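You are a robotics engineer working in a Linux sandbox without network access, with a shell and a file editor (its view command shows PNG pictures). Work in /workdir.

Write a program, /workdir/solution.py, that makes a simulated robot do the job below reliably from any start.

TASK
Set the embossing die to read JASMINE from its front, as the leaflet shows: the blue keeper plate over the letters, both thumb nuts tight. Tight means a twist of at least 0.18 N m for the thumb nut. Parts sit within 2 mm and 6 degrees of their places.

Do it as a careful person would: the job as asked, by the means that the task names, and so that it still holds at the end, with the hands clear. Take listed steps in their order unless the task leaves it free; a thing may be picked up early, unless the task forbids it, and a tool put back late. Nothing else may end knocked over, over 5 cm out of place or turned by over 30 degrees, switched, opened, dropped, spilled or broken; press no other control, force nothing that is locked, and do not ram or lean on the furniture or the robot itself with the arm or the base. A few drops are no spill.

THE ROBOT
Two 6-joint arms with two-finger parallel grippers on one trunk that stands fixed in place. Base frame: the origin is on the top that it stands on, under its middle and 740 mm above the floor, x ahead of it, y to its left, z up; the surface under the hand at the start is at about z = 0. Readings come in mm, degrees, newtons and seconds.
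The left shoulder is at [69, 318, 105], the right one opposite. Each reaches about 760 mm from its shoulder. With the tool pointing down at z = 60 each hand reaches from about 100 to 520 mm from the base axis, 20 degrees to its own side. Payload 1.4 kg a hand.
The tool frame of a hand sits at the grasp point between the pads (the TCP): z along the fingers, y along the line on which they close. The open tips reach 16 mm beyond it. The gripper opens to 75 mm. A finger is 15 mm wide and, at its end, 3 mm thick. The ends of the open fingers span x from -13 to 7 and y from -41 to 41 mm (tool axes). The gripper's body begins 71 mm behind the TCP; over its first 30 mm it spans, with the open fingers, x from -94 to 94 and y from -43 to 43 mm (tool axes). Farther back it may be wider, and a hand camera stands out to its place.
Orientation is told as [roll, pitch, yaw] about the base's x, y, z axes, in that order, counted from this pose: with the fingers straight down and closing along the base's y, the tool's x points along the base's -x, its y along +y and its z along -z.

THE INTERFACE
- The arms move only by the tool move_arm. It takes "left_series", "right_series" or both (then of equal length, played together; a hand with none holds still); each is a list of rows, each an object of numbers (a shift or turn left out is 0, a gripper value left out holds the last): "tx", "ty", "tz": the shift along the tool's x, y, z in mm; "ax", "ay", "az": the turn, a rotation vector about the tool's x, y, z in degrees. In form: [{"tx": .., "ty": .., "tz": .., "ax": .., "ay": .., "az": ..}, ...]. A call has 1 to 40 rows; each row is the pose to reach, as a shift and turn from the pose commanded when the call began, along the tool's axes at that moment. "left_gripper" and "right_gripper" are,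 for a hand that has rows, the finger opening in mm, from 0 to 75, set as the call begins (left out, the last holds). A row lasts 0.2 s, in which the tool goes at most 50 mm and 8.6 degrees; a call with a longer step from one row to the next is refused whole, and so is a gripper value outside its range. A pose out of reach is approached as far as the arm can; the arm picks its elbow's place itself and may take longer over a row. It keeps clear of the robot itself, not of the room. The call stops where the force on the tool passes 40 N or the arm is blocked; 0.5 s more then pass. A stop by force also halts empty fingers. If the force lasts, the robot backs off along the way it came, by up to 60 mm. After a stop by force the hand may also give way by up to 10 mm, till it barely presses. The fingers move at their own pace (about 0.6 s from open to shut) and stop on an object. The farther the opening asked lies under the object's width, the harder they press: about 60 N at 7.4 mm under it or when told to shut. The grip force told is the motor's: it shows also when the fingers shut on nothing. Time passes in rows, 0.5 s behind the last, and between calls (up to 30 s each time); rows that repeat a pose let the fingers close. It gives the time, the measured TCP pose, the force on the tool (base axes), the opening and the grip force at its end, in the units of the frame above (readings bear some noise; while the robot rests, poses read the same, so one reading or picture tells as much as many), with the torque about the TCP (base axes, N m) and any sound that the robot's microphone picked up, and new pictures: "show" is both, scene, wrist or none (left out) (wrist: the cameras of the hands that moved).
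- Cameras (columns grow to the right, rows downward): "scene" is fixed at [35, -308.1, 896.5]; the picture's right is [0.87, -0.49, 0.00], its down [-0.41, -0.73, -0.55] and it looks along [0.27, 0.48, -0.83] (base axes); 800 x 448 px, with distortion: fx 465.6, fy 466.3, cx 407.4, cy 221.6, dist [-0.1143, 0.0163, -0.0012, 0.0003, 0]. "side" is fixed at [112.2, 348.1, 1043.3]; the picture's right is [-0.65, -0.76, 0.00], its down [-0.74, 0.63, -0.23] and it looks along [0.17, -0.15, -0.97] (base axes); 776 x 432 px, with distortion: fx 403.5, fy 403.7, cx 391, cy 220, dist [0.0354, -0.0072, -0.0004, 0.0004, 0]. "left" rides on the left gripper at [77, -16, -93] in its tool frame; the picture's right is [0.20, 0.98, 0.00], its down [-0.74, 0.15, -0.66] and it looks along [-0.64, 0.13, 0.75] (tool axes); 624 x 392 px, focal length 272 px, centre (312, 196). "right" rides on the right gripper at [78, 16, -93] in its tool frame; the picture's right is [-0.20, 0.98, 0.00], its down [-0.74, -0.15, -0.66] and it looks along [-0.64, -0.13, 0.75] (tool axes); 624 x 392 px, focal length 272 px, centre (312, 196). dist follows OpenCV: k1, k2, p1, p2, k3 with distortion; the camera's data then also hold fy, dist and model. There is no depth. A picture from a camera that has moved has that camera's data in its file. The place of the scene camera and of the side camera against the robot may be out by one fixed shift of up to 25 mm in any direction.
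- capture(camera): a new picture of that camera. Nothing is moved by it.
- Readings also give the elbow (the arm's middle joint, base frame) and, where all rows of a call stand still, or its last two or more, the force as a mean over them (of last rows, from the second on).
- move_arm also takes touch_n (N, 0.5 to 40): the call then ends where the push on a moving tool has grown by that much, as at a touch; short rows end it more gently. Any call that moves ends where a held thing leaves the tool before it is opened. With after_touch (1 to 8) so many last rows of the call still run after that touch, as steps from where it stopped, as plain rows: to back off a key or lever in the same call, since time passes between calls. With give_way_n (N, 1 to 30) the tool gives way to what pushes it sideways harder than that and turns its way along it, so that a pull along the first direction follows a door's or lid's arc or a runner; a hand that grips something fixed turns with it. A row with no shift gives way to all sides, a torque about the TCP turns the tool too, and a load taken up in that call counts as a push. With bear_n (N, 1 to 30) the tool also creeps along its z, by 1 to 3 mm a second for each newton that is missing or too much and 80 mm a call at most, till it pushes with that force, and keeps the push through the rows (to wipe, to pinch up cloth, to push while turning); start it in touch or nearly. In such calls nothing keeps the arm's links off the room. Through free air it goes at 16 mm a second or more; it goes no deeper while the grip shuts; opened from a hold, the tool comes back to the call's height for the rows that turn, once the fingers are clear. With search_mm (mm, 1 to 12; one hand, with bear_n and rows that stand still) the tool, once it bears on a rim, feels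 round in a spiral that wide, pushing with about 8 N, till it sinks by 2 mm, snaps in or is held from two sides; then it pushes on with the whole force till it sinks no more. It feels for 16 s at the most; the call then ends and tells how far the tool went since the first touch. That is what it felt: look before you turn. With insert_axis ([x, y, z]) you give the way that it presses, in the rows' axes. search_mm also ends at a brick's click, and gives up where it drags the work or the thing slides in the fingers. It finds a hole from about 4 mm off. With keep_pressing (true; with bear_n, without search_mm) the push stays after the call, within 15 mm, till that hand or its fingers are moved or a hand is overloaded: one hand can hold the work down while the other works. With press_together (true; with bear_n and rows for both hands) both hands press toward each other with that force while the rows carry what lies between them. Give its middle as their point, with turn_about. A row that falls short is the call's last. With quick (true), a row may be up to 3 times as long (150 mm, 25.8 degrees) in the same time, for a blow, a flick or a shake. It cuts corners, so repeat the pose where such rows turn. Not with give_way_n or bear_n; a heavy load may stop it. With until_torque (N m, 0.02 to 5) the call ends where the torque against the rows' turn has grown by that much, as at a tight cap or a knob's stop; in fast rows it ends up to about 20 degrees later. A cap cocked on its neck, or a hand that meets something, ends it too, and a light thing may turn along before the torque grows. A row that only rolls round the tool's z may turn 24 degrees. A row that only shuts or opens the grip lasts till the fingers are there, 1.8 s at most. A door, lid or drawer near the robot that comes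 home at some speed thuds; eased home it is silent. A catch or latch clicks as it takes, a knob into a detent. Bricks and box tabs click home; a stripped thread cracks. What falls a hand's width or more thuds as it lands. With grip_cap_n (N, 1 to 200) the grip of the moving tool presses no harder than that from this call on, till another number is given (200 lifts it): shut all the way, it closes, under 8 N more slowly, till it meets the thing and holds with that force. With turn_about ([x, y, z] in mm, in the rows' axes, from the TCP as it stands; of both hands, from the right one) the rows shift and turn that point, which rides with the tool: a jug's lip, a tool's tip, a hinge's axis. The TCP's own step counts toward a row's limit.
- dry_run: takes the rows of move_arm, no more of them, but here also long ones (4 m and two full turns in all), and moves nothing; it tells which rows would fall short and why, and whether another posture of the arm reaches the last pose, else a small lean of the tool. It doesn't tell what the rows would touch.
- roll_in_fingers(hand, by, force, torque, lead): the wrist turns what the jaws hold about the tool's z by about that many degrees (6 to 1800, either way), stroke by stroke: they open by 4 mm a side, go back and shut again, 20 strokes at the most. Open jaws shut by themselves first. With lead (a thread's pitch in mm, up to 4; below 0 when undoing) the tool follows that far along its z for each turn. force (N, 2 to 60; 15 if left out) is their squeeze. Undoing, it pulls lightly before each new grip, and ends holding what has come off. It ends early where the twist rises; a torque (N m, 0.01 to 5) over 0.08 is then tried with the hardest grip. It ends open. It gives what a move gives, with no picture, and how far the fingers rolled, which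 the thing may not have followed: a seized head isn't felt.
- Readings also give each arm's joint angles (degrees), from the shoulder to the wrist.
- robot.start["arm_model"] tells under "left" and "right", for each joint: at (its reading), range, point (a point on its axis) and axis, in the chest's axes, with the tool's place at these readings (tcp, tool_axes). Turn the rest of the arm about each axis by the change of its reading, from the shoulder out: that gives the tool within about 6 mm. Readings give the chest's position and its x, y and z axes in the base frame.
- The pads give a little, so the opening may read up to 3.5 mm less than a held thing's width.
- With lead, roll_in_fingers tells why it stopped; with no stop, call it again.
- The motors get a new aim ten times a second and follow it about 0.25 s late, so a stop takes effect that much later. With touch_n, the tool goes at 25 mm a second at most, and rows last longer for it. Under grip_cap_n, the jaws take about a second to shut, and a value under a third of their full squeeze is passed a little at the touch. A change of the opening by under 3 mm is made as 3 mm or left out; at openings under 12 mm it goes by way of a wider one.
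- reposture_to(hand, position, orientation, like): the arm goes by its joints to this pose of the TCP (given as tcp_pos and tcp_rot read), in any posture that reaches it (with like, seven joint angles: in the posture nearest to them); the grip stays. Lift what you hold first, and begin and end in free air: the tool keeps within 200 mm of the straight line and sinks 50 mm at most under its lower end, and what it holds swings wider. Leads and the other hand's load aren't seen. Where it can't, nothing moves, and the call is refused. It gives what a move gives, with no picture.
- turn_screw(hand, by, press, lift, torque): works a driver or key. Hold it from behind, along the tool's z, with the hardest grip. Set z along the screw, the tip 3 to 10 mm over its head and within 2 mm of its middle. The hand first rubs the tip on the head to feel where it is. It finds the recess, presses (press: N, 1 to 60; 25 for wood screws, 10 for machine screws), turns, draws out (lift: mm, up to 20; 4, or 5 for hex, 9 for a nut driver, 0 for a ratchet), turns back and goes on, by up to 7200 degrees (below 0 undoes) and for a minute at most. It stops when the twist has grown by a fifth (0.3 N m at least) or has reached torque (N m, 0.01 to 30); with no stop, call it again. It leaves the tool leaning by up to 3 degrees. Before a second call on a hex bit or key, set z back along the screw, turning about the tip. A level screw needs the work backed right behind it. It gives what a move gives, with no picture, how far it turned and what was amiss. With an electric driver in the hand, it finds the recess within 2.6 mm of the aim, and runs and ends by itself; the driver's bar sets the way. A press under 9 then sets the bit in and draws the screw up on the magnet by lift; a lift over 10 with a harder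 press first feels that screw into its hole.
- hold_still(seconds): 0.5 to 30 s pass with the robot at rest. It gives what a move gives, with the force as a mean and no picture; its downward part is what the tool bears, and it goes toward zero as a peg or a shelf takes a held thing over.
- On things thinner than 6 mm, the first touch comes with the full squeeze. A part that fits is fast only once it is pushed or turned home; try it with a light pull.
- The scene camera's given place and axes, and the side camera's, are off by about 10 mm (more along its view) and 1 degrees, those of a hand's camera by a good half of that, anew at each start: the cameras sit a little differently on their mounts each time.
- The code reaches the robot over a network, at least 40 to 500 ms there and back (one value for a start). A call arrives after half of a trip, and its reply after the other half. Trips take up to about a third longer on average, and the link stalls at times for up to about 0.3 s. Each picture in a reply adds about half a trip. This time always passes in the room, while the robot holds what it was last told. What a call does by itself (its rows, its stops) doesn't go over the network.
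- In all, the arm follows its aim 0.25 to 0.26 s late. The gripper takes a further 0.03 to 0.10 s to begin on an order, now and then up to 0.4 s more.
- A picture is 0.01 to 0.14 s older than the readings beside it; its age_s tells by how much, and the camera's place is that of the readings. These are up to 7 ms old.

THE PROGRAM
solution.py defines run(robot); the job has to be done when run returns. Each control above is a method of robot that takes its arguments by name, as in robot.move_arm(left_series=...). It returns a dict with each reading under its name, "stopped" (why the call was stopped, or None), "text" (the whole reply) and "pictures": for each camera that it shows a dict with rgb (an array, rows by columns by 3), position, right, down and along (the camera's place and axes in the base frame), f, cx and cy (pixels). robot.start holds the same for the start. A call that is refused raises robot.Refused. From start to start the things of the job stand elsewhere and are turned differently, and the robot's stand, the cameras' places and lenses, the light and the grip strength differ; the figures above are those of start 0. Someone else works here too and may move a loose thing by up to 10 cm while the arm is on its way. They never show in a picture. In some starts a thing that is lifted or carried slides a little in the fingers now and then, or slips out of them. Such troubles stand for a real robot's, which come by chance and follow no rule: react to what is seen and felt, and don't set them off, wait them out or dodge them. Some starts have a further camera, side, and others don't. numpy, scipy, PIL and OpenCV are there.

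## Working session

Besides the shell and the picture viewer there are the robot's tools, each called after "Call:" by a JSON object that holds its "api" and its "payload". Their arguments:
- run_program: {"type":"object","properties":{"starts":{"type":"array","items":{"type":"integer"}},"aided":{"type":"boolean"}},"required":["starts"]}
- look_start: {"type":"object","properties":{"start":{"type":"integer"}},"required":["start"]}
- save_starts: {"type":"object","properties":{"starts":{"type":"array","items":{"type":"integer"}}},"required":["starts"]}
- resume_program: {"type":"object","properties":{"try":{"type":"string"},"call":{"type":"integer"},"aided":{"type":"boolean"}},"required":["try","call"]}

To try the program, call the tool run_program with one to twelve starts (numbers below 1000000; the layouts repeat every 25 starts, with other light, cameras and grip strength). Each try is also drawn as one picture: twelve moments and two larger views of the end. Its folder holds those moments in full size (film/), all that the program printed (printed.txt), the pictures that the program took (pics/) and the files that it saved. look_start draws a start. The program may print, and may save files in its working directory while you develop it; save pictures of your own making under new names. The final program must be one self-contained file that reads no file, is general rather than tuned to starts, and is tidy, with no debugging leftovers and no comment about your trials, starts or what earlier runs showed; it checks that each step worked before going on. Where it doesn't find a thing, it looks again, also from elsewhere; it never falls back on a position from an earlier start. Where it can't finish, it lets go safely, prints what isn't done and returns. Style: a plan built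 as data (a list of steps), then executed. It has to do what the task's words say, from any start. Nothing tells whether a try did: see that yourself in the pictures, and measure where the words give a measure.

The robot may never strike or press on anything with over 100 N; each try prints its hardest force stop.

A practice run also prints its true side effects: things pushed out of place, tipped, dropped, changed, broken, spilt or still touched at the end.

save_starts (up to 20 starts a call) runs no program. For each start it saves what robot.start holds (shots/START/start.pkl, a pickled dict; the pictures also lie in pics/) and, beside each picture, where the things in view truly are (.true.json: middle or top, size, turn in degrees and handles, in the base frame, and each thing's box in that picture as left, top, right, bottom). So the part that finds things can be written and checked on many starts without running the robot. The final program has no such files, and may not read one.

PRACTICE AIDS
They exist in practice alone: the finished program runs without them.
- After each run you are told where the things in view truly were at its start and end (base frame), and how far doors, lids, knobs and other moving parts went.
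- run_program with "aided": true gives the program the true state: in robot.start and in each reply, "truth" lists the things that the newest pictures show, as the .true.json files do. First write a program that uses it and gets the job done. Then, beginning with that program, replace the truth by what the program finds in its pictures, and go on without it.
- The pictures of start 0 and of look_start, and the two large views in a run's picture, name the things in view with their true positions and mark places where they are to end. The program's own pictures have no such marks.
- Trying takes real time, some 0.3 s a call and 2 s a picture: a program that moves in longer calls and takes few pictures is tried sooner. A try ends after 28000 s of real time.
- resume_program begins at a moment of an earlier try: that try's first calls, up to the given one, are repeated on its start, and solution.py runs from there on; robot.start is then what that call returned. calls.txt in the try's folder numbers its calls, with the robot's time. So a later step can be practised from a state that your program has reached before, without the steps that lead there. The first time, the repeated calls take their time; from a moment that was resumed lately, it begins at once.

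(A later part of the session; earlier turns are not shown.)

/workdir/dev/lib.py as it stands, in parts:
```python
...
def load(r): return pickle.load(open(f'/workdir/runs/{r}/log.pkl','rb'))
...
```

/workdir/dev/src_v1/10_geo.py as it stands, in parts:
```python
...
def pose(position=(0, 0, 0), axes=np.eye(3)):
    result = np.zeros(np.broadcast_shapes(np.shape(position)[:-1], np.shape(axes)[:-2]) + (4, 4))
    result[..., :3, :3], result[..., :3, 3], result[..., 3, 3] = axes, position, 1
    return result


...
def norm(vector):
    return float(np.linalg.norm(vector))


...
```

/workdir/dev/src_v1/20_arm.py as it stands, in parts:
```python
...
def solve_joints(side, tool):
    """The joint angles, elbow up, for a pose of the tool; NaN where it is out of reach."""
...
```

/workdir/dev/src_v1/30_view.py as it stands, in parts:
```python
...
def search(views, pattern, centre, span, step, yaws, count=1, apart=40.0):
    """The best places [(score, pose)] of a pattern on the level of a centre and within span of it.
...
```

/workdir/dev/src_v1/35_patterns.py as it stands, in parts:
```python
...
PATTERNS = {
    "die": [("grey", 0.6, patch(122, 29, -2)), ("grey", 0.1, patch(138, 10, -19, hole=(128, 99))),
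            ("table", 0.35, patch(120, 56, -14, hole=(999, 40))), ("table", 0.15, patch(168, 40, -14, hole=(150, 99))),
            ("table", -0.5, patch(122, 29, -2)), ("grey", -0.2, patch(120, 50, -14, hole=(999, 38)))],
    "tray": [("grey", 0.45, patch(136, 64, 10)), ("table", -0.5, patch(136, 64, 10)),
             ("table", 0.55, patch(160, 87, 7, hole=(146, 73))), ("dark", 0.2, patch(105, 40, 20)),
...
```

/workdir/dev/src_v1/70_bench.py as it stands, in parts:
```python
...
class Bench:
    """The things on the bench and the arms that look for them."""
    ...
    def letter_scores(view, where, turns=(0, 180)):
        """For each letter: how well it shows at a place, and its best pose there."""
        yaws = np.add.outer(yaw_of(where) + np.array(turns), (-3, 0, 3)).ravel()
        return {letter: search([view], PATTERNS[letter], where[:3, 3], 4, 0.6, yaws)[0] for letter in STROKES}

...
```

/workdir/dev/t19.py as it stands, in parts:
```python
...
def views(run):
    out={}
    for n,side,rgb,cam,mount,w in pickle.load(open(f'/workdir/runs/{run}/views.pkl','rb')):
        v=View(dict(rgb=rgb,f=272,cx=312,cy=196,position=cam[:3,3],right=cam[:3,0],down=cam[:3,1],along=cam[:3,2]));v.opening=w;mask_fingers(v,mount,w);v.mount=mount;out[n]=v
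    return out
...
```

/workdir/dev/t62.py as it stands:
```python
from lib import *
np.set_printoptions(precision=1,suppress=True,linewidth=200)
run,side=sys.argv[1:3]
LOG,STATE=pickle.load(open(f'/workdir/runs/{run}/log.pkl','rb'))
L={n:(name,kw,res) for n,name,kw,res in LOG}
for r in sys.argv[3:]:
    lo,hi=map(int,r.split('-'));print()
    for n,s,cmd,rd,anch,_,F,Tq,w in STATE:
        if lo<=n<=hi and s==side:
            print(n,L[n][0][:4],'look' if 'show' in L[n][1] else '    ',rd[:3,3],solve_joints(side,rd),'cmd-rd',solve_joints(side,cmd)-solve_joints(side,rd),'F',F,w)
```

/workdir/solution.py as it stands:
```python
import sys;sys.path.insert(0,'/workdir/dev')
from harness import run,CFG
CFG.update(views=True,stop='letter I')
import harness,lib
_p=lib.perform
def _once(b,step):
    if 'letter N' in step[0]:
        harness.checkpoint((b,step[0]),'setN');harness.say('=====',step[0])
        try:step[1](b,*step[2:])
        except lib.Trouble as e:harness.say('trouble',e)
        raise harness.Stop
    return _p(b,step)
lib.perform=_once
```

View /workdir/dev/m.png

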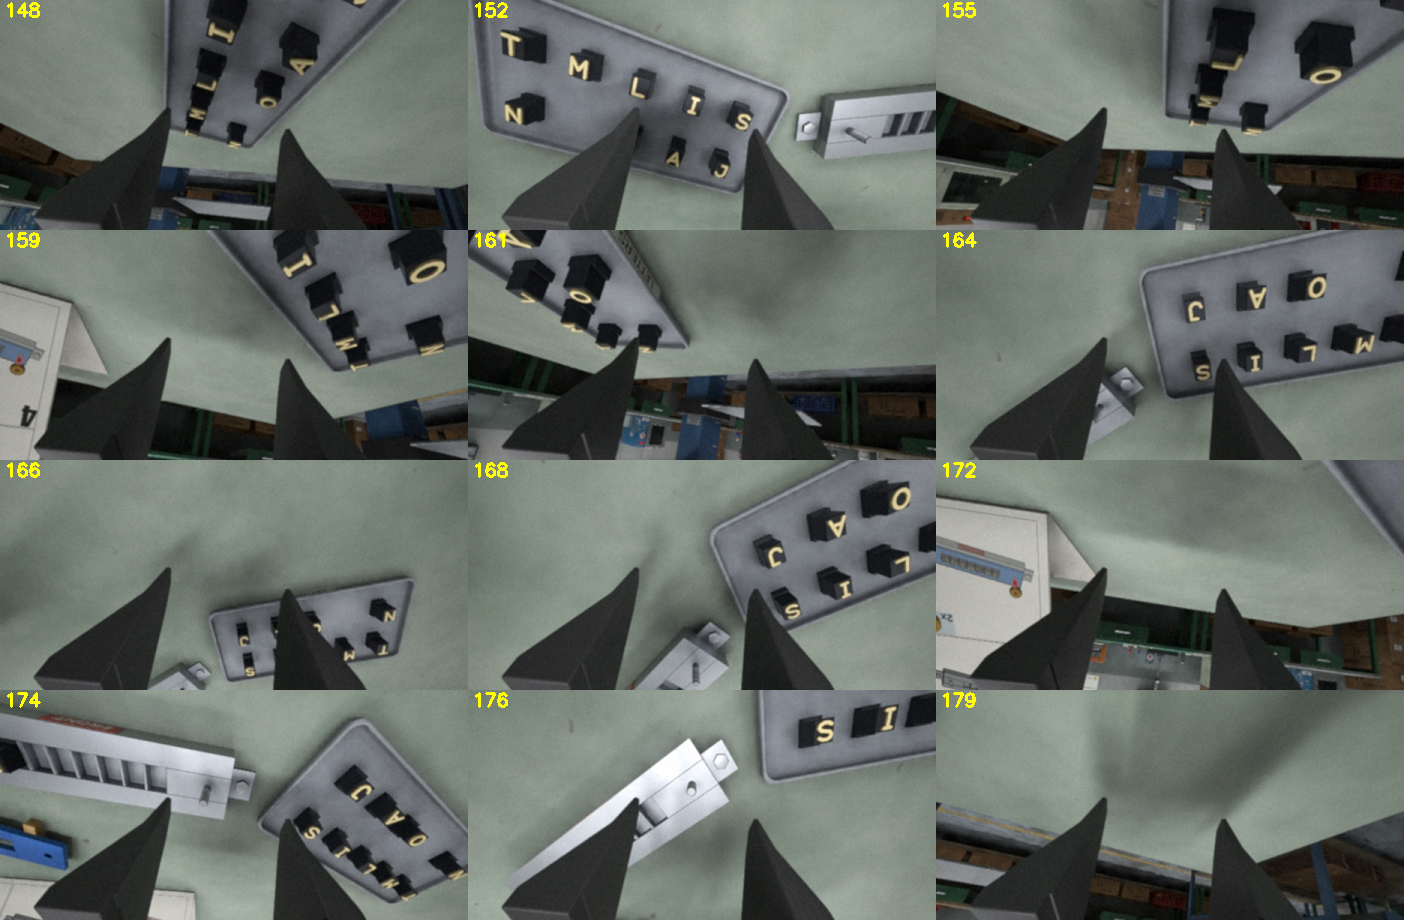

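```bash
cd /workdir
cd dev; python3 t62.py 052_start104 left 76-89 99-114 | cut -c1-150; cat > t69.py <<'E'
from t23 import *
run='052_start104';V=views(run)
for n in (145,162,165,176,196):
    v=V[n];P=search([v],PATTERNS['N'],np.array([668,459,4.]),20,.7,-158+np.arange(-9,10,3),1,25)[0]
    e=v.camera[:3,3]-P[1][:3,3]-(0,0,29)
    print(n,round(P[0],2),P[1][:2,3],'elev',round(np.degrees(np.arcsin(e[2]/norm(e)))),round(norm(e)),{k:round(s,2) for k,(s,_) in Bench.letter_scores(v,P[1],(0,90,180,270)).items()})
E
python3 t69.py; cat ../src/35_patterns.py
```

```text
76 move      [636.6 433.   73.5] [-12.1  56.3  37.5  50.8  95.4   8.2] cmd-rd [ 0.2 -0.9  0.7 -0.4  0.5  0.2] F [8.3 2.3 1.6] 36.7
77 move      [635.7 433.8  41.6] [-12.1  60.4  36.   51.3  95.6   7.9] cmd-rd [ 0.2  0.7 -0.4  0.3  0.2 -0.2] F [1.5 0.2 1. ] 36.7
78 move      [635.6 433.8  41.4] [-12.1  60.3  36.2  51.2  95.6   7.9] cmd-rd [ 0.2  0.8 -0.6  0.4  0.2 -0.2] F [1.7 1.  0.4] 36.7
79 move look [635.6 433.8  41.3] [-12.1  60.3  36.3  51.2  95.6   7.9] cmd-rd [ 0.2  0.8 -0.6  0.4  0.2 -0.2] F [1.6 1.4 1.2] 36.7
80 move      [633.9 432.2  35.6] [-12.1  59.6  38.6  49.8  95.4   8.6] cmd-rd [ 0.1 -0.7 -0.1 -0.2  0.1  0.2] F [7.  1.9 0.6] 36.7
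81 move      [634.7 433.4  37.2] [-12.1  60.   37.7  50.3  95.7   8.4] cmd-rd [-0.  -0.3  0.3 -0.2 -0.1  0. ] F [ 2.5 -0.1 -0.4] 36.7
82 move      [633.8 433.4  41.9] [-12.2  59.   38.6  50.   95.5   8.4] cmd-rd [ 0.1  0.3 -0.4 -0.1  0.1  0. ] F [-4.1 -1.  -1.4] 36.7
83 move      [633.9 433.3  42.1] [-12.2  59.1  38.4  50.1  95.5   8.4] cmd-rd [ 0.1  0.2 -0.2 -0.2  0.1  0. ] F [-4.5 -0.5 -2. ] 36.7
84 move look [633.9 433.4  42.1] [-12.2  59.1  38.4  50.1  95.5   8.4] cmd-rd [ 0.1  0.2 -0.2 -0.2  0.1  0. ] F [-3.7 -0.3 -0.4] 36.7
85 move      [631.4 432.5  29.9] [-12.1  59.3  40.4  48.9  95.5   8.6] cmd-rd [ 0.1  0.7 -1.2  0.3  0.2  0.4] F [-2.2 -0.7  0.2] 36.7
86 move      [636.8 433.9  48.5] [-12.1  59.3  36.8  50.7  95.6   8.6] cmd-rd [-0.  -0.   1.9 -1.  -0.  -0. ] F [-7.4 -1.1 -0.3] 36.7
87 move      [632.2 431.3  30.7] [-12.   59.4  40.   49.1  95.6   8.6] cmd-rd [-0.2 -0.1 -0.  -0.1 -0.1 -0.1] F [5.6 1.5 1.3] 36.7
88 move      [632.1 432.3  30.2] [-12.1  59.5  40.1  49.   95.6   8.6] cmd-rd [-0.1 -0.2 -0.1 -0.  -0.1 -0.1] F [ 1.4 -0.6  0.7] 36.7
89 move look [632.1 432.3  30.2] [-12.1  59.4  40.1  49.   95.6   8.5] cmd-rd [-0.1 -0.1 -0.1  0.  -0.1 -0. ] F [1.2 0.2 0.5] 36.7

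99 move      [637.4 433.3  76.5] [-12.   56.9  35.8  51.9  95.7   8.6] cmd-rd [ 0.  -1.6  2.4 -1.2  0.3  0.2] F [5.4 1.4 2.3] 37.1
100 move      [635.7 435.9  41.6] [-12.4  59.8  37.2  50.4  95.4   8.2] cmd-rd [-0.1  1.2 -1.1  0.7 -0.1 -0.2] F [ 0.7 -0.5  1.8] 37.1
101 move      [632.4 434.7  40.2] [-12.3  60.   36.8  51.5  95.7   8.4] cmd-rd [-0.   0.3 -0.7 -0.  -0.1  0. ] F [-9.  -2.2 -1.6] 37.1
102 move      [636.4 434.3  42.4] [-12.2  60.5  35.5  51.5  95.4   8.3] cmd-rd [-0.1  0.1 -0.1 -0.1  0.1  0.1] F [-5.4 -1.  -1.9] 37.1
103 move      [636.5 434.4  42.7] [-12.2  60.6  35.3  51.7  95.4   8.3] cmd-rd [-0.   0.   0.1 -0.2  0.1  0.1] F [-3.7 -1.9 -0.7] 37.1
104 move look [636.5 434.4  42.7] [-12.2  60.6  35.3  51.7  95.4   8.3] cmd-rd [-0.   0.   0.1 -0.2  0.1  0.1] F [-4.7 -1.5 -0.2] 37.1
105 move      [632.5 432.7  35.1] [-12.   58.9  40.1  49.   95.9   8.5] cmd-rd [ 0.  -0.4 -1.   0.5  0.1  0.4] F [6.4 1.4 1.1] 37.1
106 move      [633.8 432.5  39.4] [-12.   59.5  38.   50.4  95.8   8.5] cmd-rd [-0.2 -0.3  0.6 -0.5 -0.1  0. ] F [-4.8 -0.8 -1.2] 37.1
107 move      [634.  435.4  40.3] [-12.4  59.5  38.1  50.2  95.4   8.6] cmd-rd [ 0.1 -0.5  1.1 -0.6  0.2 -0. ] F [10.3  2.2  1.2] 37.1
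108 move      [632.5 434.6  37.3] [-12.3  59.3  38.8  50.   95.5   8.6] cmd-rd [ 0.  -0.4  0.3 -0.4  0.1 -0. ] F [4.8 0.8 0.7] 37.1
109 move look [632.5 434.6  37.3] [-12.3  59.6  38.4  50.3  95.5   8.6] cmd-rd [ 0.  -0.6  0.8 -0.7  0.1 -0. ] F [4.3 1.7 1.8] 37.1
110 move      [631.4 432.8  35.6] [-12.1  58.6  40.6  49.   95.7   8.2] cmd-rd [ 0.1 -0.9  0.2 -0.4  0.2 -0.1] F [9.7 2.1 0.8] 37.1
111 move      [631.7 432.3  39.1] [-12.1  57.8  41.5  48.3  95.6   8.5] cmd-rd [-0.1  0.6 -1.2  0.7 -0.   0. ] F [1.  0.9 0.5] 37.1
112 move      [632.2 433.9  33.3] [-12.2  59.4  39.6  49.4  95.5   8.4] cmd-rd [ 0.1 -0.4 -0.4  0.1  0.1  0.1] F [-1.3 -0.2 -1. ] 37.1
113 move      [632.2 433.9  33.5] [-12.2  59.4  39.5  49.4  95.5   8.4] cmd-rd [ 0.1 -0.4 -0.3  0.1  0.1  0.1] F [-0.9  0.1 -0.8] 37.1
114 move look [632.2 433.9  33.5] [-12.2  59.4  39.5  49.4  95.5   8.4] cmd-rd [ 0.1 -0.4 -0.3  0.1  0.1  0.1] F [-1.2 -0.1 -0.3] 37.1
145 0.59 [678.5 461.8] elev 31 146 {'J': 0.47, 'A': 0.48, 'S': 0.41, 'M': 0.59, 'I': 0.47, 'N': 0.6, 'E': 0.47, 'T': 0.5, 'O': 0.24, 'L': 0.55}
162 0.45 [677.1 460.4] elev 27 190 {'J': 0.45, 'A': 0.47, 'S': 0.38, 'M': 0.45, 'I': 0.4, 'N': 0.45, 'E': 0.4, 'T': 0.42, 'O': 0.24, 'L': 0.48}
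165 0.38 [674.3 461.1] elev 30 226 {'J': 0.41, 'A': 0.43, 'S': 0.4, 'M': 0.35, 'I': 0.37, 'N': 0.38, 'E': 0.39, 'T': 0.43, 'O': 0.28, 'L': 0.48}
176 0.54 [672.2 461.1] elev 28 174 {'J': 0.45, 'A': 0.52, 'S': 0.41, 'M': 0.55, 'I': 0.4, 'N': 0.53, 'E': 0.41, 'T': 0.42, 'O': 0.24, 'L': 0.49}
196 0.56 [672.2 461.1] elev 28 174 {'J': 0.47, 'A': 0.51, 'S': 0.41, 'M': 0.57, 'I': 0.41, 'N': 0.57, 'E': 0.43, 'T': 0.45, 'O': 0.23, 'L': 0.51}
# ---------------------------------------------------------------- how the things look from afar

def leaflet_line(z, x0, x1):
    """Points across the leaning leaflet at one height, on both sides of its middle."""
    xs = np.arange(x0, x1, 6.0)
    return grid(np.r_[-xs, xs], [(z - 133) * 0.49], z)


def letter_pattern(letter):
    points = patch(7, 8, LETTER_TOP, step=0.7)
    distance = stroke_distance(letter, points)
    return [("ink", 1, points[distance < 1]), ("ink", -1, points[distance > 2])]


PATTERNS = {
    "die": [("grey", 0.6, patch(122, 29, -2)), ("grey", 0.1, patch(138, 10, -19, hole=(128, 99))),
            ("table", 0.35, patch(120, 56, -14, hole=(999, 40))), ("table", 0.15, patch(168, 40, -14, hole=(150, 99))),
            ("table", -0.5, patch(122, 29, -2)), ("grey", -0.2, patch(120, 50, -14, hole=(999, 38)))],
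    "tray": [("grey", 0.45, patch(136, 64, 10)), ("table", -0.5, patch(136, 64, 10)),
             ("table", 0.55, patch(160, 87, 7, hole=(146, 73))), ("dark", 0.2, patch(105, 40, 20)),
             ("clear", -0.55, patch(150, 78, 8))],
    "plate": [("blue", 0.8, patch(122, 22, 8, hole=(74, 12))), ("blue", -0.3, patch(66, 4, 6)),
              ("blue", -0.6, patch(142, 44, 6, hole=(130, 31))), ("table", 0.2, patch(142, 48, -4, hole=(132, 36)))],
    "nut": [("brass", 0.7, ring(4, 12, 14)), ("brass", -0.7, ring(24, 32, 10)), ("table", 0.3, ring(24, 36, 10))],
    "block": [("dark", 0.8, patch(7, 8, 24, step=1.5)), ("ink", 1, patch(5, 6, LETTER_TOP, step=1.5)),
              ("dark", -0.6, ring(24, 30, 14)), ("ink", -1, ring(11, 16, LETTER_TOP))],
    "fallen block": [("dark", 1, ring(0, 9, 0)), ("dark", -1, ring(24, 32, 0))],
    "fallen nut": [("brass", 1, ring(0, 9, 0)), ("brass", -1, ring(24, 32, 0))],
    "leaflet": [("paper", 0.2, leaflet_line(z, 0, 205)) for z in (8, 70, 135, 200, 259)]
               + [("paper", -0.1, leaflet_line(z, 218, 250)) for z in (40, 135, 230)]
               + [("paper", -0.25, leaflet_line(282, 0, 205)), ("table", 0.25, leaflet_line(-14, 0, 205))],
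    **{letter: letter_pattern(letter) for letter in STROKES},
}
LEVELS = {"die": (DIE_TOP,), "tray": (0,), "plate": (14, 0), "nut": (0,), "block": (2,), "leaflet": (0,)}
```

```bash
cd /workdir; python3 - <<'E'
import re,glob,numpy as np
for f in sorted(glob.glob('runs/04[4679]_*/out.txt')+glob.glob('runs/05*/out.txt')):
    L=open(f).read().split('\n');nth=0
    for i,l in enumerate(L):
        if '] move ' in l:nth=0;what=l.split('] move ')[1][:8]+re.search(r'tilt (\S+)',l)[1]
        if 'work_in' in l:nth+=10
        m=re.match(r'\[(\d+)\|\d+s\] held \[(.*?)\] (.*)',l)
        if m:
            nth+=1;g=np.array(m[2].split(),float)
            if np.linalg.norm(g[:3])>2.5 or abs(g[4])>3:
                nxt=next((x for x in L[i:] if 'work_in' in x),'');aim=next((x for x in L[i:] if 'aimed' in x),'')
                print(f[5:16],m[1],what,'look',nth,g[[0,2,4]].round(1),'truetilt',m[3][-3:-1] if what[0]!='n' else '','->',aim[-3:-1] if what[0]!='n' else '','True' in nxt)
E
```

```text
044_start26 247 letter N24 look 1 [ 0.8  1.4 -3.8] truetilt  3 ->  1 True
044_start26 288 plate ri24 look 1 [-3.8  2.3  0.3] truetilt  1 ->  1 False
044_start26 306 plate ri24 look 15 [-0.4  2.9 -0.5] truetilt  1 ->  1 True
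044_start41 239 plate ri16 look 14 [-3.4  1.4  0.6] truetilt  0 ->  1 True
044_start52 288 plate ri24 look 1 [ 3.4 -2.  -0.3] truetilt  1 ->  0 False
044_start58 313 nut righ0 look 3 [-0.7 -1.5 -5.5] truetilt  ->  True
046_start26 107 letter J8 look 2 [ 0.4  1.1 -3.2] truetilt  1 ->  2 True
046_start26 197 letter N24 look 1 [-0.6  2.6 -4.5] truetilt  4 ->  1 True
046_start26 211 letter E30 look 1 [ 0.5  2.6 -0.3] truetilt  2 ->  2 True
046_start26 447 nut left45 look 94 [ 0.5  3.7 -3.7] truetilt  ->  False
046_start47 210 plate le0 look 2 [-2.6  0.4  0.4] truetilt  1 ->  0 True
046_start47 213 plate le0 look 3 [ 3.  -0.4 -0.5] truetilt  0 ->  0 True
047_start31 140 letter E35 look 2 [ 2.8 -1.5 15.3] truetilt  0 -> 16 False
047_start41 201 plate le8 look 1 [ 3.  -0.7 -0.2] truetilt  1 ->  1 False
049_start36 343 letter E30 look 1 [ 1.3  3.8 -1. ] truetilt  2 ->  2 False
049_start37 320 plate ri24 look 2 [ 3.6 -1.9 -0.4] truetilt  0 ->  0 False
049_start40 328 plate ri24 look 2 [-3.7  2.   0.1] truetilt  1 ->  1 True
050_start45 317 plate ri24 look 1 [ 4.1 -1.9 -0.3] truetilt  0 ->  0 True
050_start45 321 plate ri24 look 2 [-4.4  2.3  0.2] truetilt  0 ->  0 True
050_start45 341 nut righ0 look 1 [-0.9 -1.8 -5.6] truetilt  ->  True
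050_start49 91 letter N8 look 1 [-0.1  1.2 -4.2] truetilt  3 ->  2 True
050_start49 232 plate le24 look 1 [2.2 4.3 0.1] truetilt  1 ->  0 True
050_start61 182 letter S8 look 1 [-0.4  1.  -4.2] truetilt  3 ->  1 True
050_start73 356 nut left0 look 1 [ 1.7 -0.5  4.2] truetilt  ->  False
052_start10 133 letter E30 look 1 [ 1.4 -8.8  0. ] truetilt  1 ->  1 True
052_start10 232 letter N8 look 2 [ -4.9  -1.7 -11.9] truetilt  1 ->  1 False
052_start10 278 letter N8 look 59 [2.6 0.4 7.8] truetilt 13 -> 13 True
```

```bash
cd /workdir
for d in runs/049_* runs/05[012]_*; do echo $d $(stat -c %y $d/pics/000_left.png | cut -c12-19) $(stat -c %y $d/film.png | cut -c12-19) $(grep -h '] real' $d/out.txt 2>/dev/null | cut -c1-45); done; python3 - <<'E'
import json,glob,pickle
L=pickle.load(open('/workdir/dev/layouts.pkl','rb'))
own=('letter','keeper','thumb','plate rest')
for s in range(25):
    o=[(t['name'],t['centre'],t['yaw']) for t in L[s]['things'] if not t['name'].startswith(own)]
    x=[t for t in o if t[0]!='leaflet' or t[1][1]<-300]
    if x:print(s,x[:4])
E
```

```text
runs/049_start31 00:00:00 00:00:00 [613|1637s] real 1681.0077176094055 cpu 83.42
runs/049_start36 00:00:00 00:00:00 [578|1587s] real 1641.6693079471588 cpu 81.52
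runs/049_start37 00:00:00 00:00:00 [619|1684s] real 1684.6612284183502 cpu 94.41
runs/049_start40 00:00:00 00:00:00 [610|1607s] real 1638.1207823753357 cpu 119.8
runs/049_start43 00:00:00 00:00:00 [390|1075s] real 1064.5280811786652 cpu 64.83
runs/050_start45 00:00:00 00:00:00 [609|1878s] real 1876.0303943157196 cpu 128.1
runs/050_start46 00:00:00 00:00:00 [432|1292s] real 1230.7708876132965 cpu 86.75
runs/050_start49 00:00:00 00:00:00 [417|1281s] real 1236.4129166603088 cpu 81.97
runs/050_start61 00:00:00 00:00:00 [453|1204s] real 1198.276909828186 cpu 83.813
runs/050_start73 00:00:00 00:00:00 [543|1489s] real 1444.1697919368744 cpu 100.9
runs/051_start100 00:00:00 00:00:00
runs/051_start101 00:00:00 00:00:00
runs/051_start102 00:00:00 00:00:00
runs/051_start103 00:00:00 00:00:00
runs/051_start104 00:00:00 00:00:00
runs/051_start105 00:00:00 00:00:00
runs/052_start104 00:00:00 00:00:00 [282|671s] real 606.5323748588562 cpu 61.6156
```

```bash
cd /workdir/dev; ls ../runs/052_start104/film | tr '\n' ' '; cat > t70.py <<'E'
from lib import *
for run,pts in(('052_start104',[(895,790),(1008,790),(985,815)]),('050_start46',[(935,880),(1025,828),(1080,835)])):
    LOG,STATE=pickle.load(open(f'/workdir/runs/{run}/log.pkl','rb'))
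    T=[s[3] for s in STATE if s[1]=='right'][-1];print(run,T[:3,3],solve_joints('right',T))
    M=pose((78,16,-93),np.array([[-.2,.98,0],[-.74,-.15,-.66],[-.64,-.13,.75]]).T);C=T@M
    for u,v in pts+[(675,770) if '104' in run else (897,808)]:
        r=C[:3,:3]@np.array([((u-640)*.975-312)/272,((v-600)*.975-196)/272,1]);print('  ',C[:3,3]-r*C[2,3]/r[2])
E
python3 t70.py
```

```text
00_0s.png 01_23s.png 02_68s.png 03_93s.png 04_118s.png 05_152s.png 06_219s.png 07_275s.png 08_348s.png 09_433s.png 10_603s.png 11_671s.png 052_start104 [ -23.9 -528.9  176.6] [-110.02  -17.6   108.23   65.26   90.11   -0.2 ]
   [-267.97 -750.37    0.  ]
   [-109.54 -878.66    0.  ]
   [-196.6  -961.31   -0.  ]
   [-455.99 -522.94    0.  ]
050_start46 [ 217.1 -487.7  180.4] [-49.97 -18.5  108.29  64.7   90.2    0.2 ]
   [  828.1  -1824.08     0.  ]
   [ 702.57 -943.49    0.  ]
   [ 946.5  -950.93    0.  ]
   [ 322.87 -912.58    0.  ]
```

```bash
cd /workdir; wc -l src/*; cat build.sh
```

```text
     7 src/00_head.py
    88 src/10_geo.py
    44 src/20_arm.py
   121 src/30_view.py
   144 src/32_edges.py
   160 src/34_shapes.py
    36 src/35_patterns.py
    51 src/36_fingers.py
   134 src/40_room.py
   358 src/50_hand.py
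   109 src/60_grasp.py
    94 src/65_fallen.py
   389 src/70_bench.py
   469 src/80_job.py
   160 src/90_plan.py
  2364 total
#!/bin/sh
# build.sh final -> self-contained solution.py ; build.sh dev "CFG args" -> harness
cd /workdir
if [ "$1" = final ]; then cat src/*.py > solution.py; else
printf "import sys;sys.path.insert(0,'/workdir/dev')\nfrom harness import run,CFG\nCFG.update(%s)\n" "${2:-views=True}" > solution.py; fi
```

```bash
cd /workdir; cat src/00_head* src/10_geo* src/20_arm* src/30_view*
```

```text
"""Sets the embossing die to read JASMINE, lays the keeper plate over the letters and tightens both thumb nuts.

The fixed cameras give rough places, and the hands' cameras the exact ones. The bolted-down die serves to learn how far
the arms' readings are off. The plan is a list of steps (SURVEY and assembly, at the end of the file); each step checks
its own result and is tried again after a trouble.
"""

import contextlib
import copy
import functools
import itertools

import cv2
import numpy as np
from scipy.optimize import least_squares, linear_sum_assignment
from scipy.sparse.csgraph import dijkstra
from scipy.spatial.transform import Rotation

# ---------------------------------------------------------------- poses (mm, degrees, 4 x 4 matrices, also in stacks)

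UP = np.array([0.0, 0.0, 1.0])
TOOL_DOWN = np.diag([-1.0, 1.0, -1.0])


def rot(vector):
    vector = np.radians(np.asarray(vector, float))
    angle = np.linalg.norm(vector, axis=-1)[..., None, None] + 1e-12
    cross = np.zeros(vector.shape + (3,))
    cross[..., [2, 0, 1], [1, 2, 0]], cross[..., [1, 2, 0], [2, 0, 1]] = vector, -vector
    return np.eye(3) + np.sin(angle) / angle * cross + (1 - np.cos(angle)) / angle ** 2 * cross @ cross


def rot_vector(matrix):
    matrix = matrix[..., :3, :3]
    return np.degrees(Rotation.from_matrix(matrix.reshape(-1, 3, 3)).as_rotvec()).reshape(matrix.shape[:-1])


def pose(position=(0, 0, 0), axes=np.eye(3)):
    result = np.zeros(np.broadcast_shapes(np.shape(position)[:-1], np.shape(axes)[:-2]) + (4, 4))
    result[..., :3, :3], result[..., :3, 3], result[..., 3, 3] = axes, position, 1
    return result


def flat(x, y, z, yaw=0.0):
    """A level pose."""
    return pose(np.stack(np.broadcast_arrays(x, y, z), -1), rot(np.multiply.outer(yaw, UP)))


def inverse(p):
    return np.linalg.inv(p)


def apply(p, points):
    points = np.asarray(points, float)
    return points @ np.swapaxes(p[..., :3, :3], -1, -2) + (p[..., None, :3, 3] if p.ndim > 2 and points.ndim > 1
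                                                           else p[..., :3, 3])


def shifted(p, shift):
    """The pose moved along the base's axes."""
    return pose(p[..., :3, 3] + np.asarray(shift, float), p[..., :3, :3])


def nudge(step):
    """The small pose for six numbers: a shift and a rotation vector."""
    return pose(step[..., :3], rot(step[..., 3:6]))


def gap(a, b):
    """Shift and turn, along the base's axes, that lead from pose a to pose b."""
    turn = rot_vector(b[..., :3, :3] @ np.swapaxes(a[..., :3, :3], -1, -2))
    return np.concatenate([b[..., :3, 3] - a[..., :3, 3], turn], -1)


def moved(p, step):
    """The pose after a shift and a turn about its own origin, both along the base's axes."""
    return pose(p[..., :3, 3] + step[..., :3], rot(step[..., 3:6]) @ p[..., :3, :3])


def yaw_of(p):
    return np.degrees(np.arctan2(p[1, 0], p[0, 0]))


def lean_of(p):
    return np.degrees(np.arccos(np.clip(p[2, 2], -1, 1)))


def norm(vector):
    return float(np.linalg.norm(vector))


def grid(xs, ys, z):
    return np.array([(x, y, z) for x in xs for y in ys], float)


# ---------------------------------------------------------------- the arms' geometry

SIDES = {"left": 1, "right": -1}
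JOINT_LIMITS = np.array([[-148, 173], [-88, 118], [2, 175], [-88, 88], [2, 178], [-118, 118]], float)
JOINT_ZEROS = np.array([0, 0, 90, 0, 90, 0.0])
FLANGE = pose((131, 0, -44), np.array([[0, 0, 1], [0, 1, 0], [-1, 0, 0]]))


def joint_layout(side):
    """Where each joint sits on the link before it, and its axis."""
    s = SIDES[side]
    return (np.array([(60, 300 * s, 105), (20, 0, 0), (0, 0, 264), (245, 0, 60), (74, 0, 0), (35.3, 0, 0)]),
            np.array([(0, 0, -s), (0, 1, 0), (0, 1, 0), (0, 1, 0), (0, 0, s), (-s, 0, 0)], float))


def link_poses(side, joints):
    """The poses of the six links and of the tool."""
    places, axes = joint_layout(side)
    steps = pose(places, rot(axes * (joints - JOINT_ZEROS)[..., None]))
    links = list(itertools.accumulate(np.moveaxis(steps, -3, 0), np.matmul))
    return links + [links[-1] @ FLANGE]


def solve_joints(side, tool):
    """The joint angles, elbow up, for a pose of the tool; NaN where it is out of reach."""
    s, x, z = SIDES[side], tool[..., :3, 0], tool[..., :3, 2]
    wrist = tool[..., :3, 3] - 166.3 * z - 44 * x - joint_layout(side)[0][0]
    swing = np.arctan2(wrist[..., 1], wrist[..., 0])
    outward = np.stack([np.cos(swing), np.sin(swing), 0 * swing], -1)
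    yaw = np.arcsin(np.clip((z * np.cross(UP, outward)).sum(-1), -1, 1))
    pitch = np.arctan2(-z[..., 2], (z * outward).sum(-1))
    out = np.hypot(wrist[..., 0], wrist[..., 1]) - 20 - 74 * np.cos(pitch)
    up = wrist[..., 2] + 74 * np.sin(pitch)
    upper, fore = 264.0, np.hypot(245, 60)
    cosine = (out ** 2 + up ** 2 - upper ** 2 - fore ** 2) / (2 * upper * fore)
    bend = np.arccos(np.where(np.abs(cosine) <= 1, cosine, np.nan))
    shoulder = np.arctan2(out, up) - np.arctan2(fore * np.sin(bend), upper + fore * np.cos(bend))
    elbow = bend + np.arctan2(60, 245)
    back = np.sin(pitch)[..., None] * outward + np.cos(pitch)[..., None] * UP
    roll = np.arctan2((x * np.cross(back, z)).sum(-1), -(x * back).sum(-1))
    return np.degrees(np.stack([-s * swing, shoulder, elbow, pitch - shoulder - elbow + np.pi / 2,
                                np.pi / 2 + s * yaw, -s * roll], -1))


# ---------------------------------------------------------------- pictures

def ramp(values, low, high):
    return np.clip((values - low) / (high - low), 0, 1).astype(np.float32)


class View:
    """A picture with its camera, and maps that tell how much each pixel looks like each material.
    Its softened copy has glare as a fourth colour."""

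    def __init__(self, picture, camera=None):
        self.rgb = np.asarray(picture["rgb"], np.float32)
        self.focal = np.array([picture["f"], picture.get("fy", picture["f"])], float)
        self.centre = np.array([picture["cx"], picture["cy"]], float) - 0.5
        self.dist = np.resize(np.r_[np.ravel(picture.get("dist", [])), np.zeros(5)], 5)
        told = pose(picture["position"], np.array([picture[k] for k in ("right", "down", "along")]).T)
        self.camera = told if camera is None else camera
        self.clear = np.ones(self.rgb.shape[:2], np.float32)
        self.soft = cv2.GaussianBlur(np.dstack([self.rgb, 100 * ramp(self.rgb[..., 0], 232, 255)]), (0, 0), 0.7)
        self.maps = {}

    def pixels(self, points):
        """Pixels of points that are given in the camera's own axes."""
        depth = np.maximum(points[..., 2], 1e-3)
        x, y = points[..., 0] / depth, points[..., 1] / depth
        if self.dist.any():
            k1, k2, p1, p2, k3 = self.dist
            r = np.minimum(x * x + y * y, 2.0)
            gain = 1 + r * (k1 + r * (k2 + r * k3))
            x, y = x * gain + 2 * p1 * x * y + p2 * (r + 2 * x * x), y * gain + p1 * (r + 2 * y * y) + 2 * p2 * x * y
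        return np.clip(np.stack([x, y], -1) * self.focal + self.centre, -1e4, 1e4)

    def project(self, points):
        return self.pixels(apply(inverse(self.camera), points))

    def strike(self, pixels):
        """Leave out the part of the picture that these pixels span."""
        cv2.fillConvexPoly(self.clear, cv2.convexHull(np.rint(pixels).astype(np.int32)), 0)
        self.maps = {}

    @staticmethod
    def sample(image, pixels):
        pixels = np.asarray(pixels, np.float32)
        table = pixels if pixels.ndim == 3 else pixels.reshape(1, -1, 2)
        values = cv2.remap(image, table, None, cv2.INTER_LINEAR)
        return values if pixels.ndim == 3 else values[0]

    def looks(self, material, points):
        return self.sample(self.map(material), self.project(points))

    def map(self, material):
        if not self.maps:
            self.sort_colours()
        return self.clear if material == "clear" else self.maps[material]

    def sort_colours(self):
        """Colours count against that of the green top, which cancels the camera's cast."""
        log = cv2.GaussianBlur(np.log(self.soft + 10), (0, 0), 0.6)
        red, blue, light = log[..., 0] - log[..., 1], log[..., 2] - log[..., 1], log[..., 1]
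        green = -(red + blue) / 2
        lit = (light > np.percentile(light, 35)) & (np.abs(red - blue) < 0.25) & (green < 0.2)
        top = lit & (green > np.percentile(green[lit], 90) - 0.035)
        red, blue, light = red - np.median(red[top]), blue - np.median(blue[top]), light - np.median(light[top])
        table = 1 - ramp(np.hypot(red, blue), 0.045, 0.11)
        yellow = ramp(red - blue, 0.06, 0.2) * ramp(light, -1.8, -1.3)
        brightest = cv2.dilate(np.where(yellow > 0.5, np.minimum(light, -0.1), -2).astype(np.float32), np.ones((9, 9)))
        glare = self.soft[..., 3] / 100 * ramp(light, 0.05, 0.15)
        thin = ramp(cv2.morphologyEx(light, cv2.MORPH_TOPHAT, np.ones((13, 13))), 0.2, 0.45)
        plain = (1 - table) * (1 - ramp(np.hypot(red - 0.09, blue - 0.12), 0.14, 0.25))
        golden = ramp(-blue, 0.3, 0.6) * ramp(-red - 0.45 * blue, -0.25, -0.1) * ramp(red, 0, 0.1)
        maps = {"table": table,
                "grey": plain * ramp(blue - red, -0.04, 0.0) * ramp(light, -1.25, -0.85),
                "paper": plain * ramp(red - blue, -0.03, 0.02) * ramp(light, -0.6, -0.25) - 0.35,
                "blue": ramp(blue - red, 0.35, 0.7),
                "brass": np.maximum(glare, golden),
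                "red": ramp(red + np.minimum(blue, 0), 0.2, 0.45),
                "dark": 1 - ramp(light, -1.15, -0.6),
                "ink": np.maximum(yellow * ramp(light - brightest, -0.7, -0.2), glare * thin)}
        self.maps = {name: (values * self.clear).astype(np.float32) for name, values in maps.items()}


def search(views, pattern, centre, span, step, yaws, count=1, apart=40.0):
    """The best places [(score, pose)] of a pattern on the level of a centre and within span of it.
    A pattern is a list of (material, weight, points at one height)."""
    reach = int(max(np.linalg.norm(points[:, :2], axis=1).max() for _, _, points in pattern) / step) + 2
    half = np.ceil(np.broadcast_to(span, 2) / step).astype(int)
    xs, ys = (centre[k] + step * np.arange(-half[k] - reach, half[k] + reach + 1) for k in (0, 1))
    cells = np.stack(np.meshgrid(xs, ys, centre[2:], indexing="ij"), -1)[:, :, 0]
    layers = [sum(view.looks(material, cells + points[0, 2] * UP) for view in views) for material, _, points in pattern]
    best = np.full(tuple(2 * half + 1), -np.inf)
    best_yaw = np.zeros_like(best)
    for yaw in yaws:
        score = 0
        for layer, (_, weight, points) in zip(layers, pattern):
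            kernel = np.zeros((2 * reach + 1,) * 2, np.float32)
            at = np.rint(points @ rot((0, 0, yaw)).T / step).astype(int) + reach
            np.add.at(kernel, (at[:, 0], at[:, 1]), weight / len(points))
            score = score + cv2.matchTemplate(layer, kernel, cv2.TM_CCORR)
        best_yaw[score > best] = yaw
        best = np.maximum(best, score)
    xs, ys = xs[reach:-reach], ys[reach:-reach]
    found = []
    for _ in range(count):
        i, j = np.unravel_index(np.argmax(best), best.shape)
        found.append((float(best[i, j]), flat(xs[i], ys[j], centre[2], best_yaw[i, j])))
        best[np.hypot(xs[:, None] - xs[i], ys[None] - ys[j]) < apart] = -np.inf
    return found


def patch(half_x, half_y, z, hole=(0, 0), step=3.0):
    """Points that fill a level rectangle, but for one in its middle."""
    points = grid(*(np.linspace(-h, h, int(2 * h / step) + 1) if h else [0] for h in (half_x, half_y)), z)
    return points[(np.abs(points[:, 0]) >= hole[0]) | (np.abs(points[:, 1]) >= hole[1])]


def ring(inner, outer, z):
    points = patch(outer, outer, z, step=1.5)
    radius = np.linalg.norm(points[:, :2], axis=1)
    return points[(radius >= inner) & (radius <= outer)]
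```

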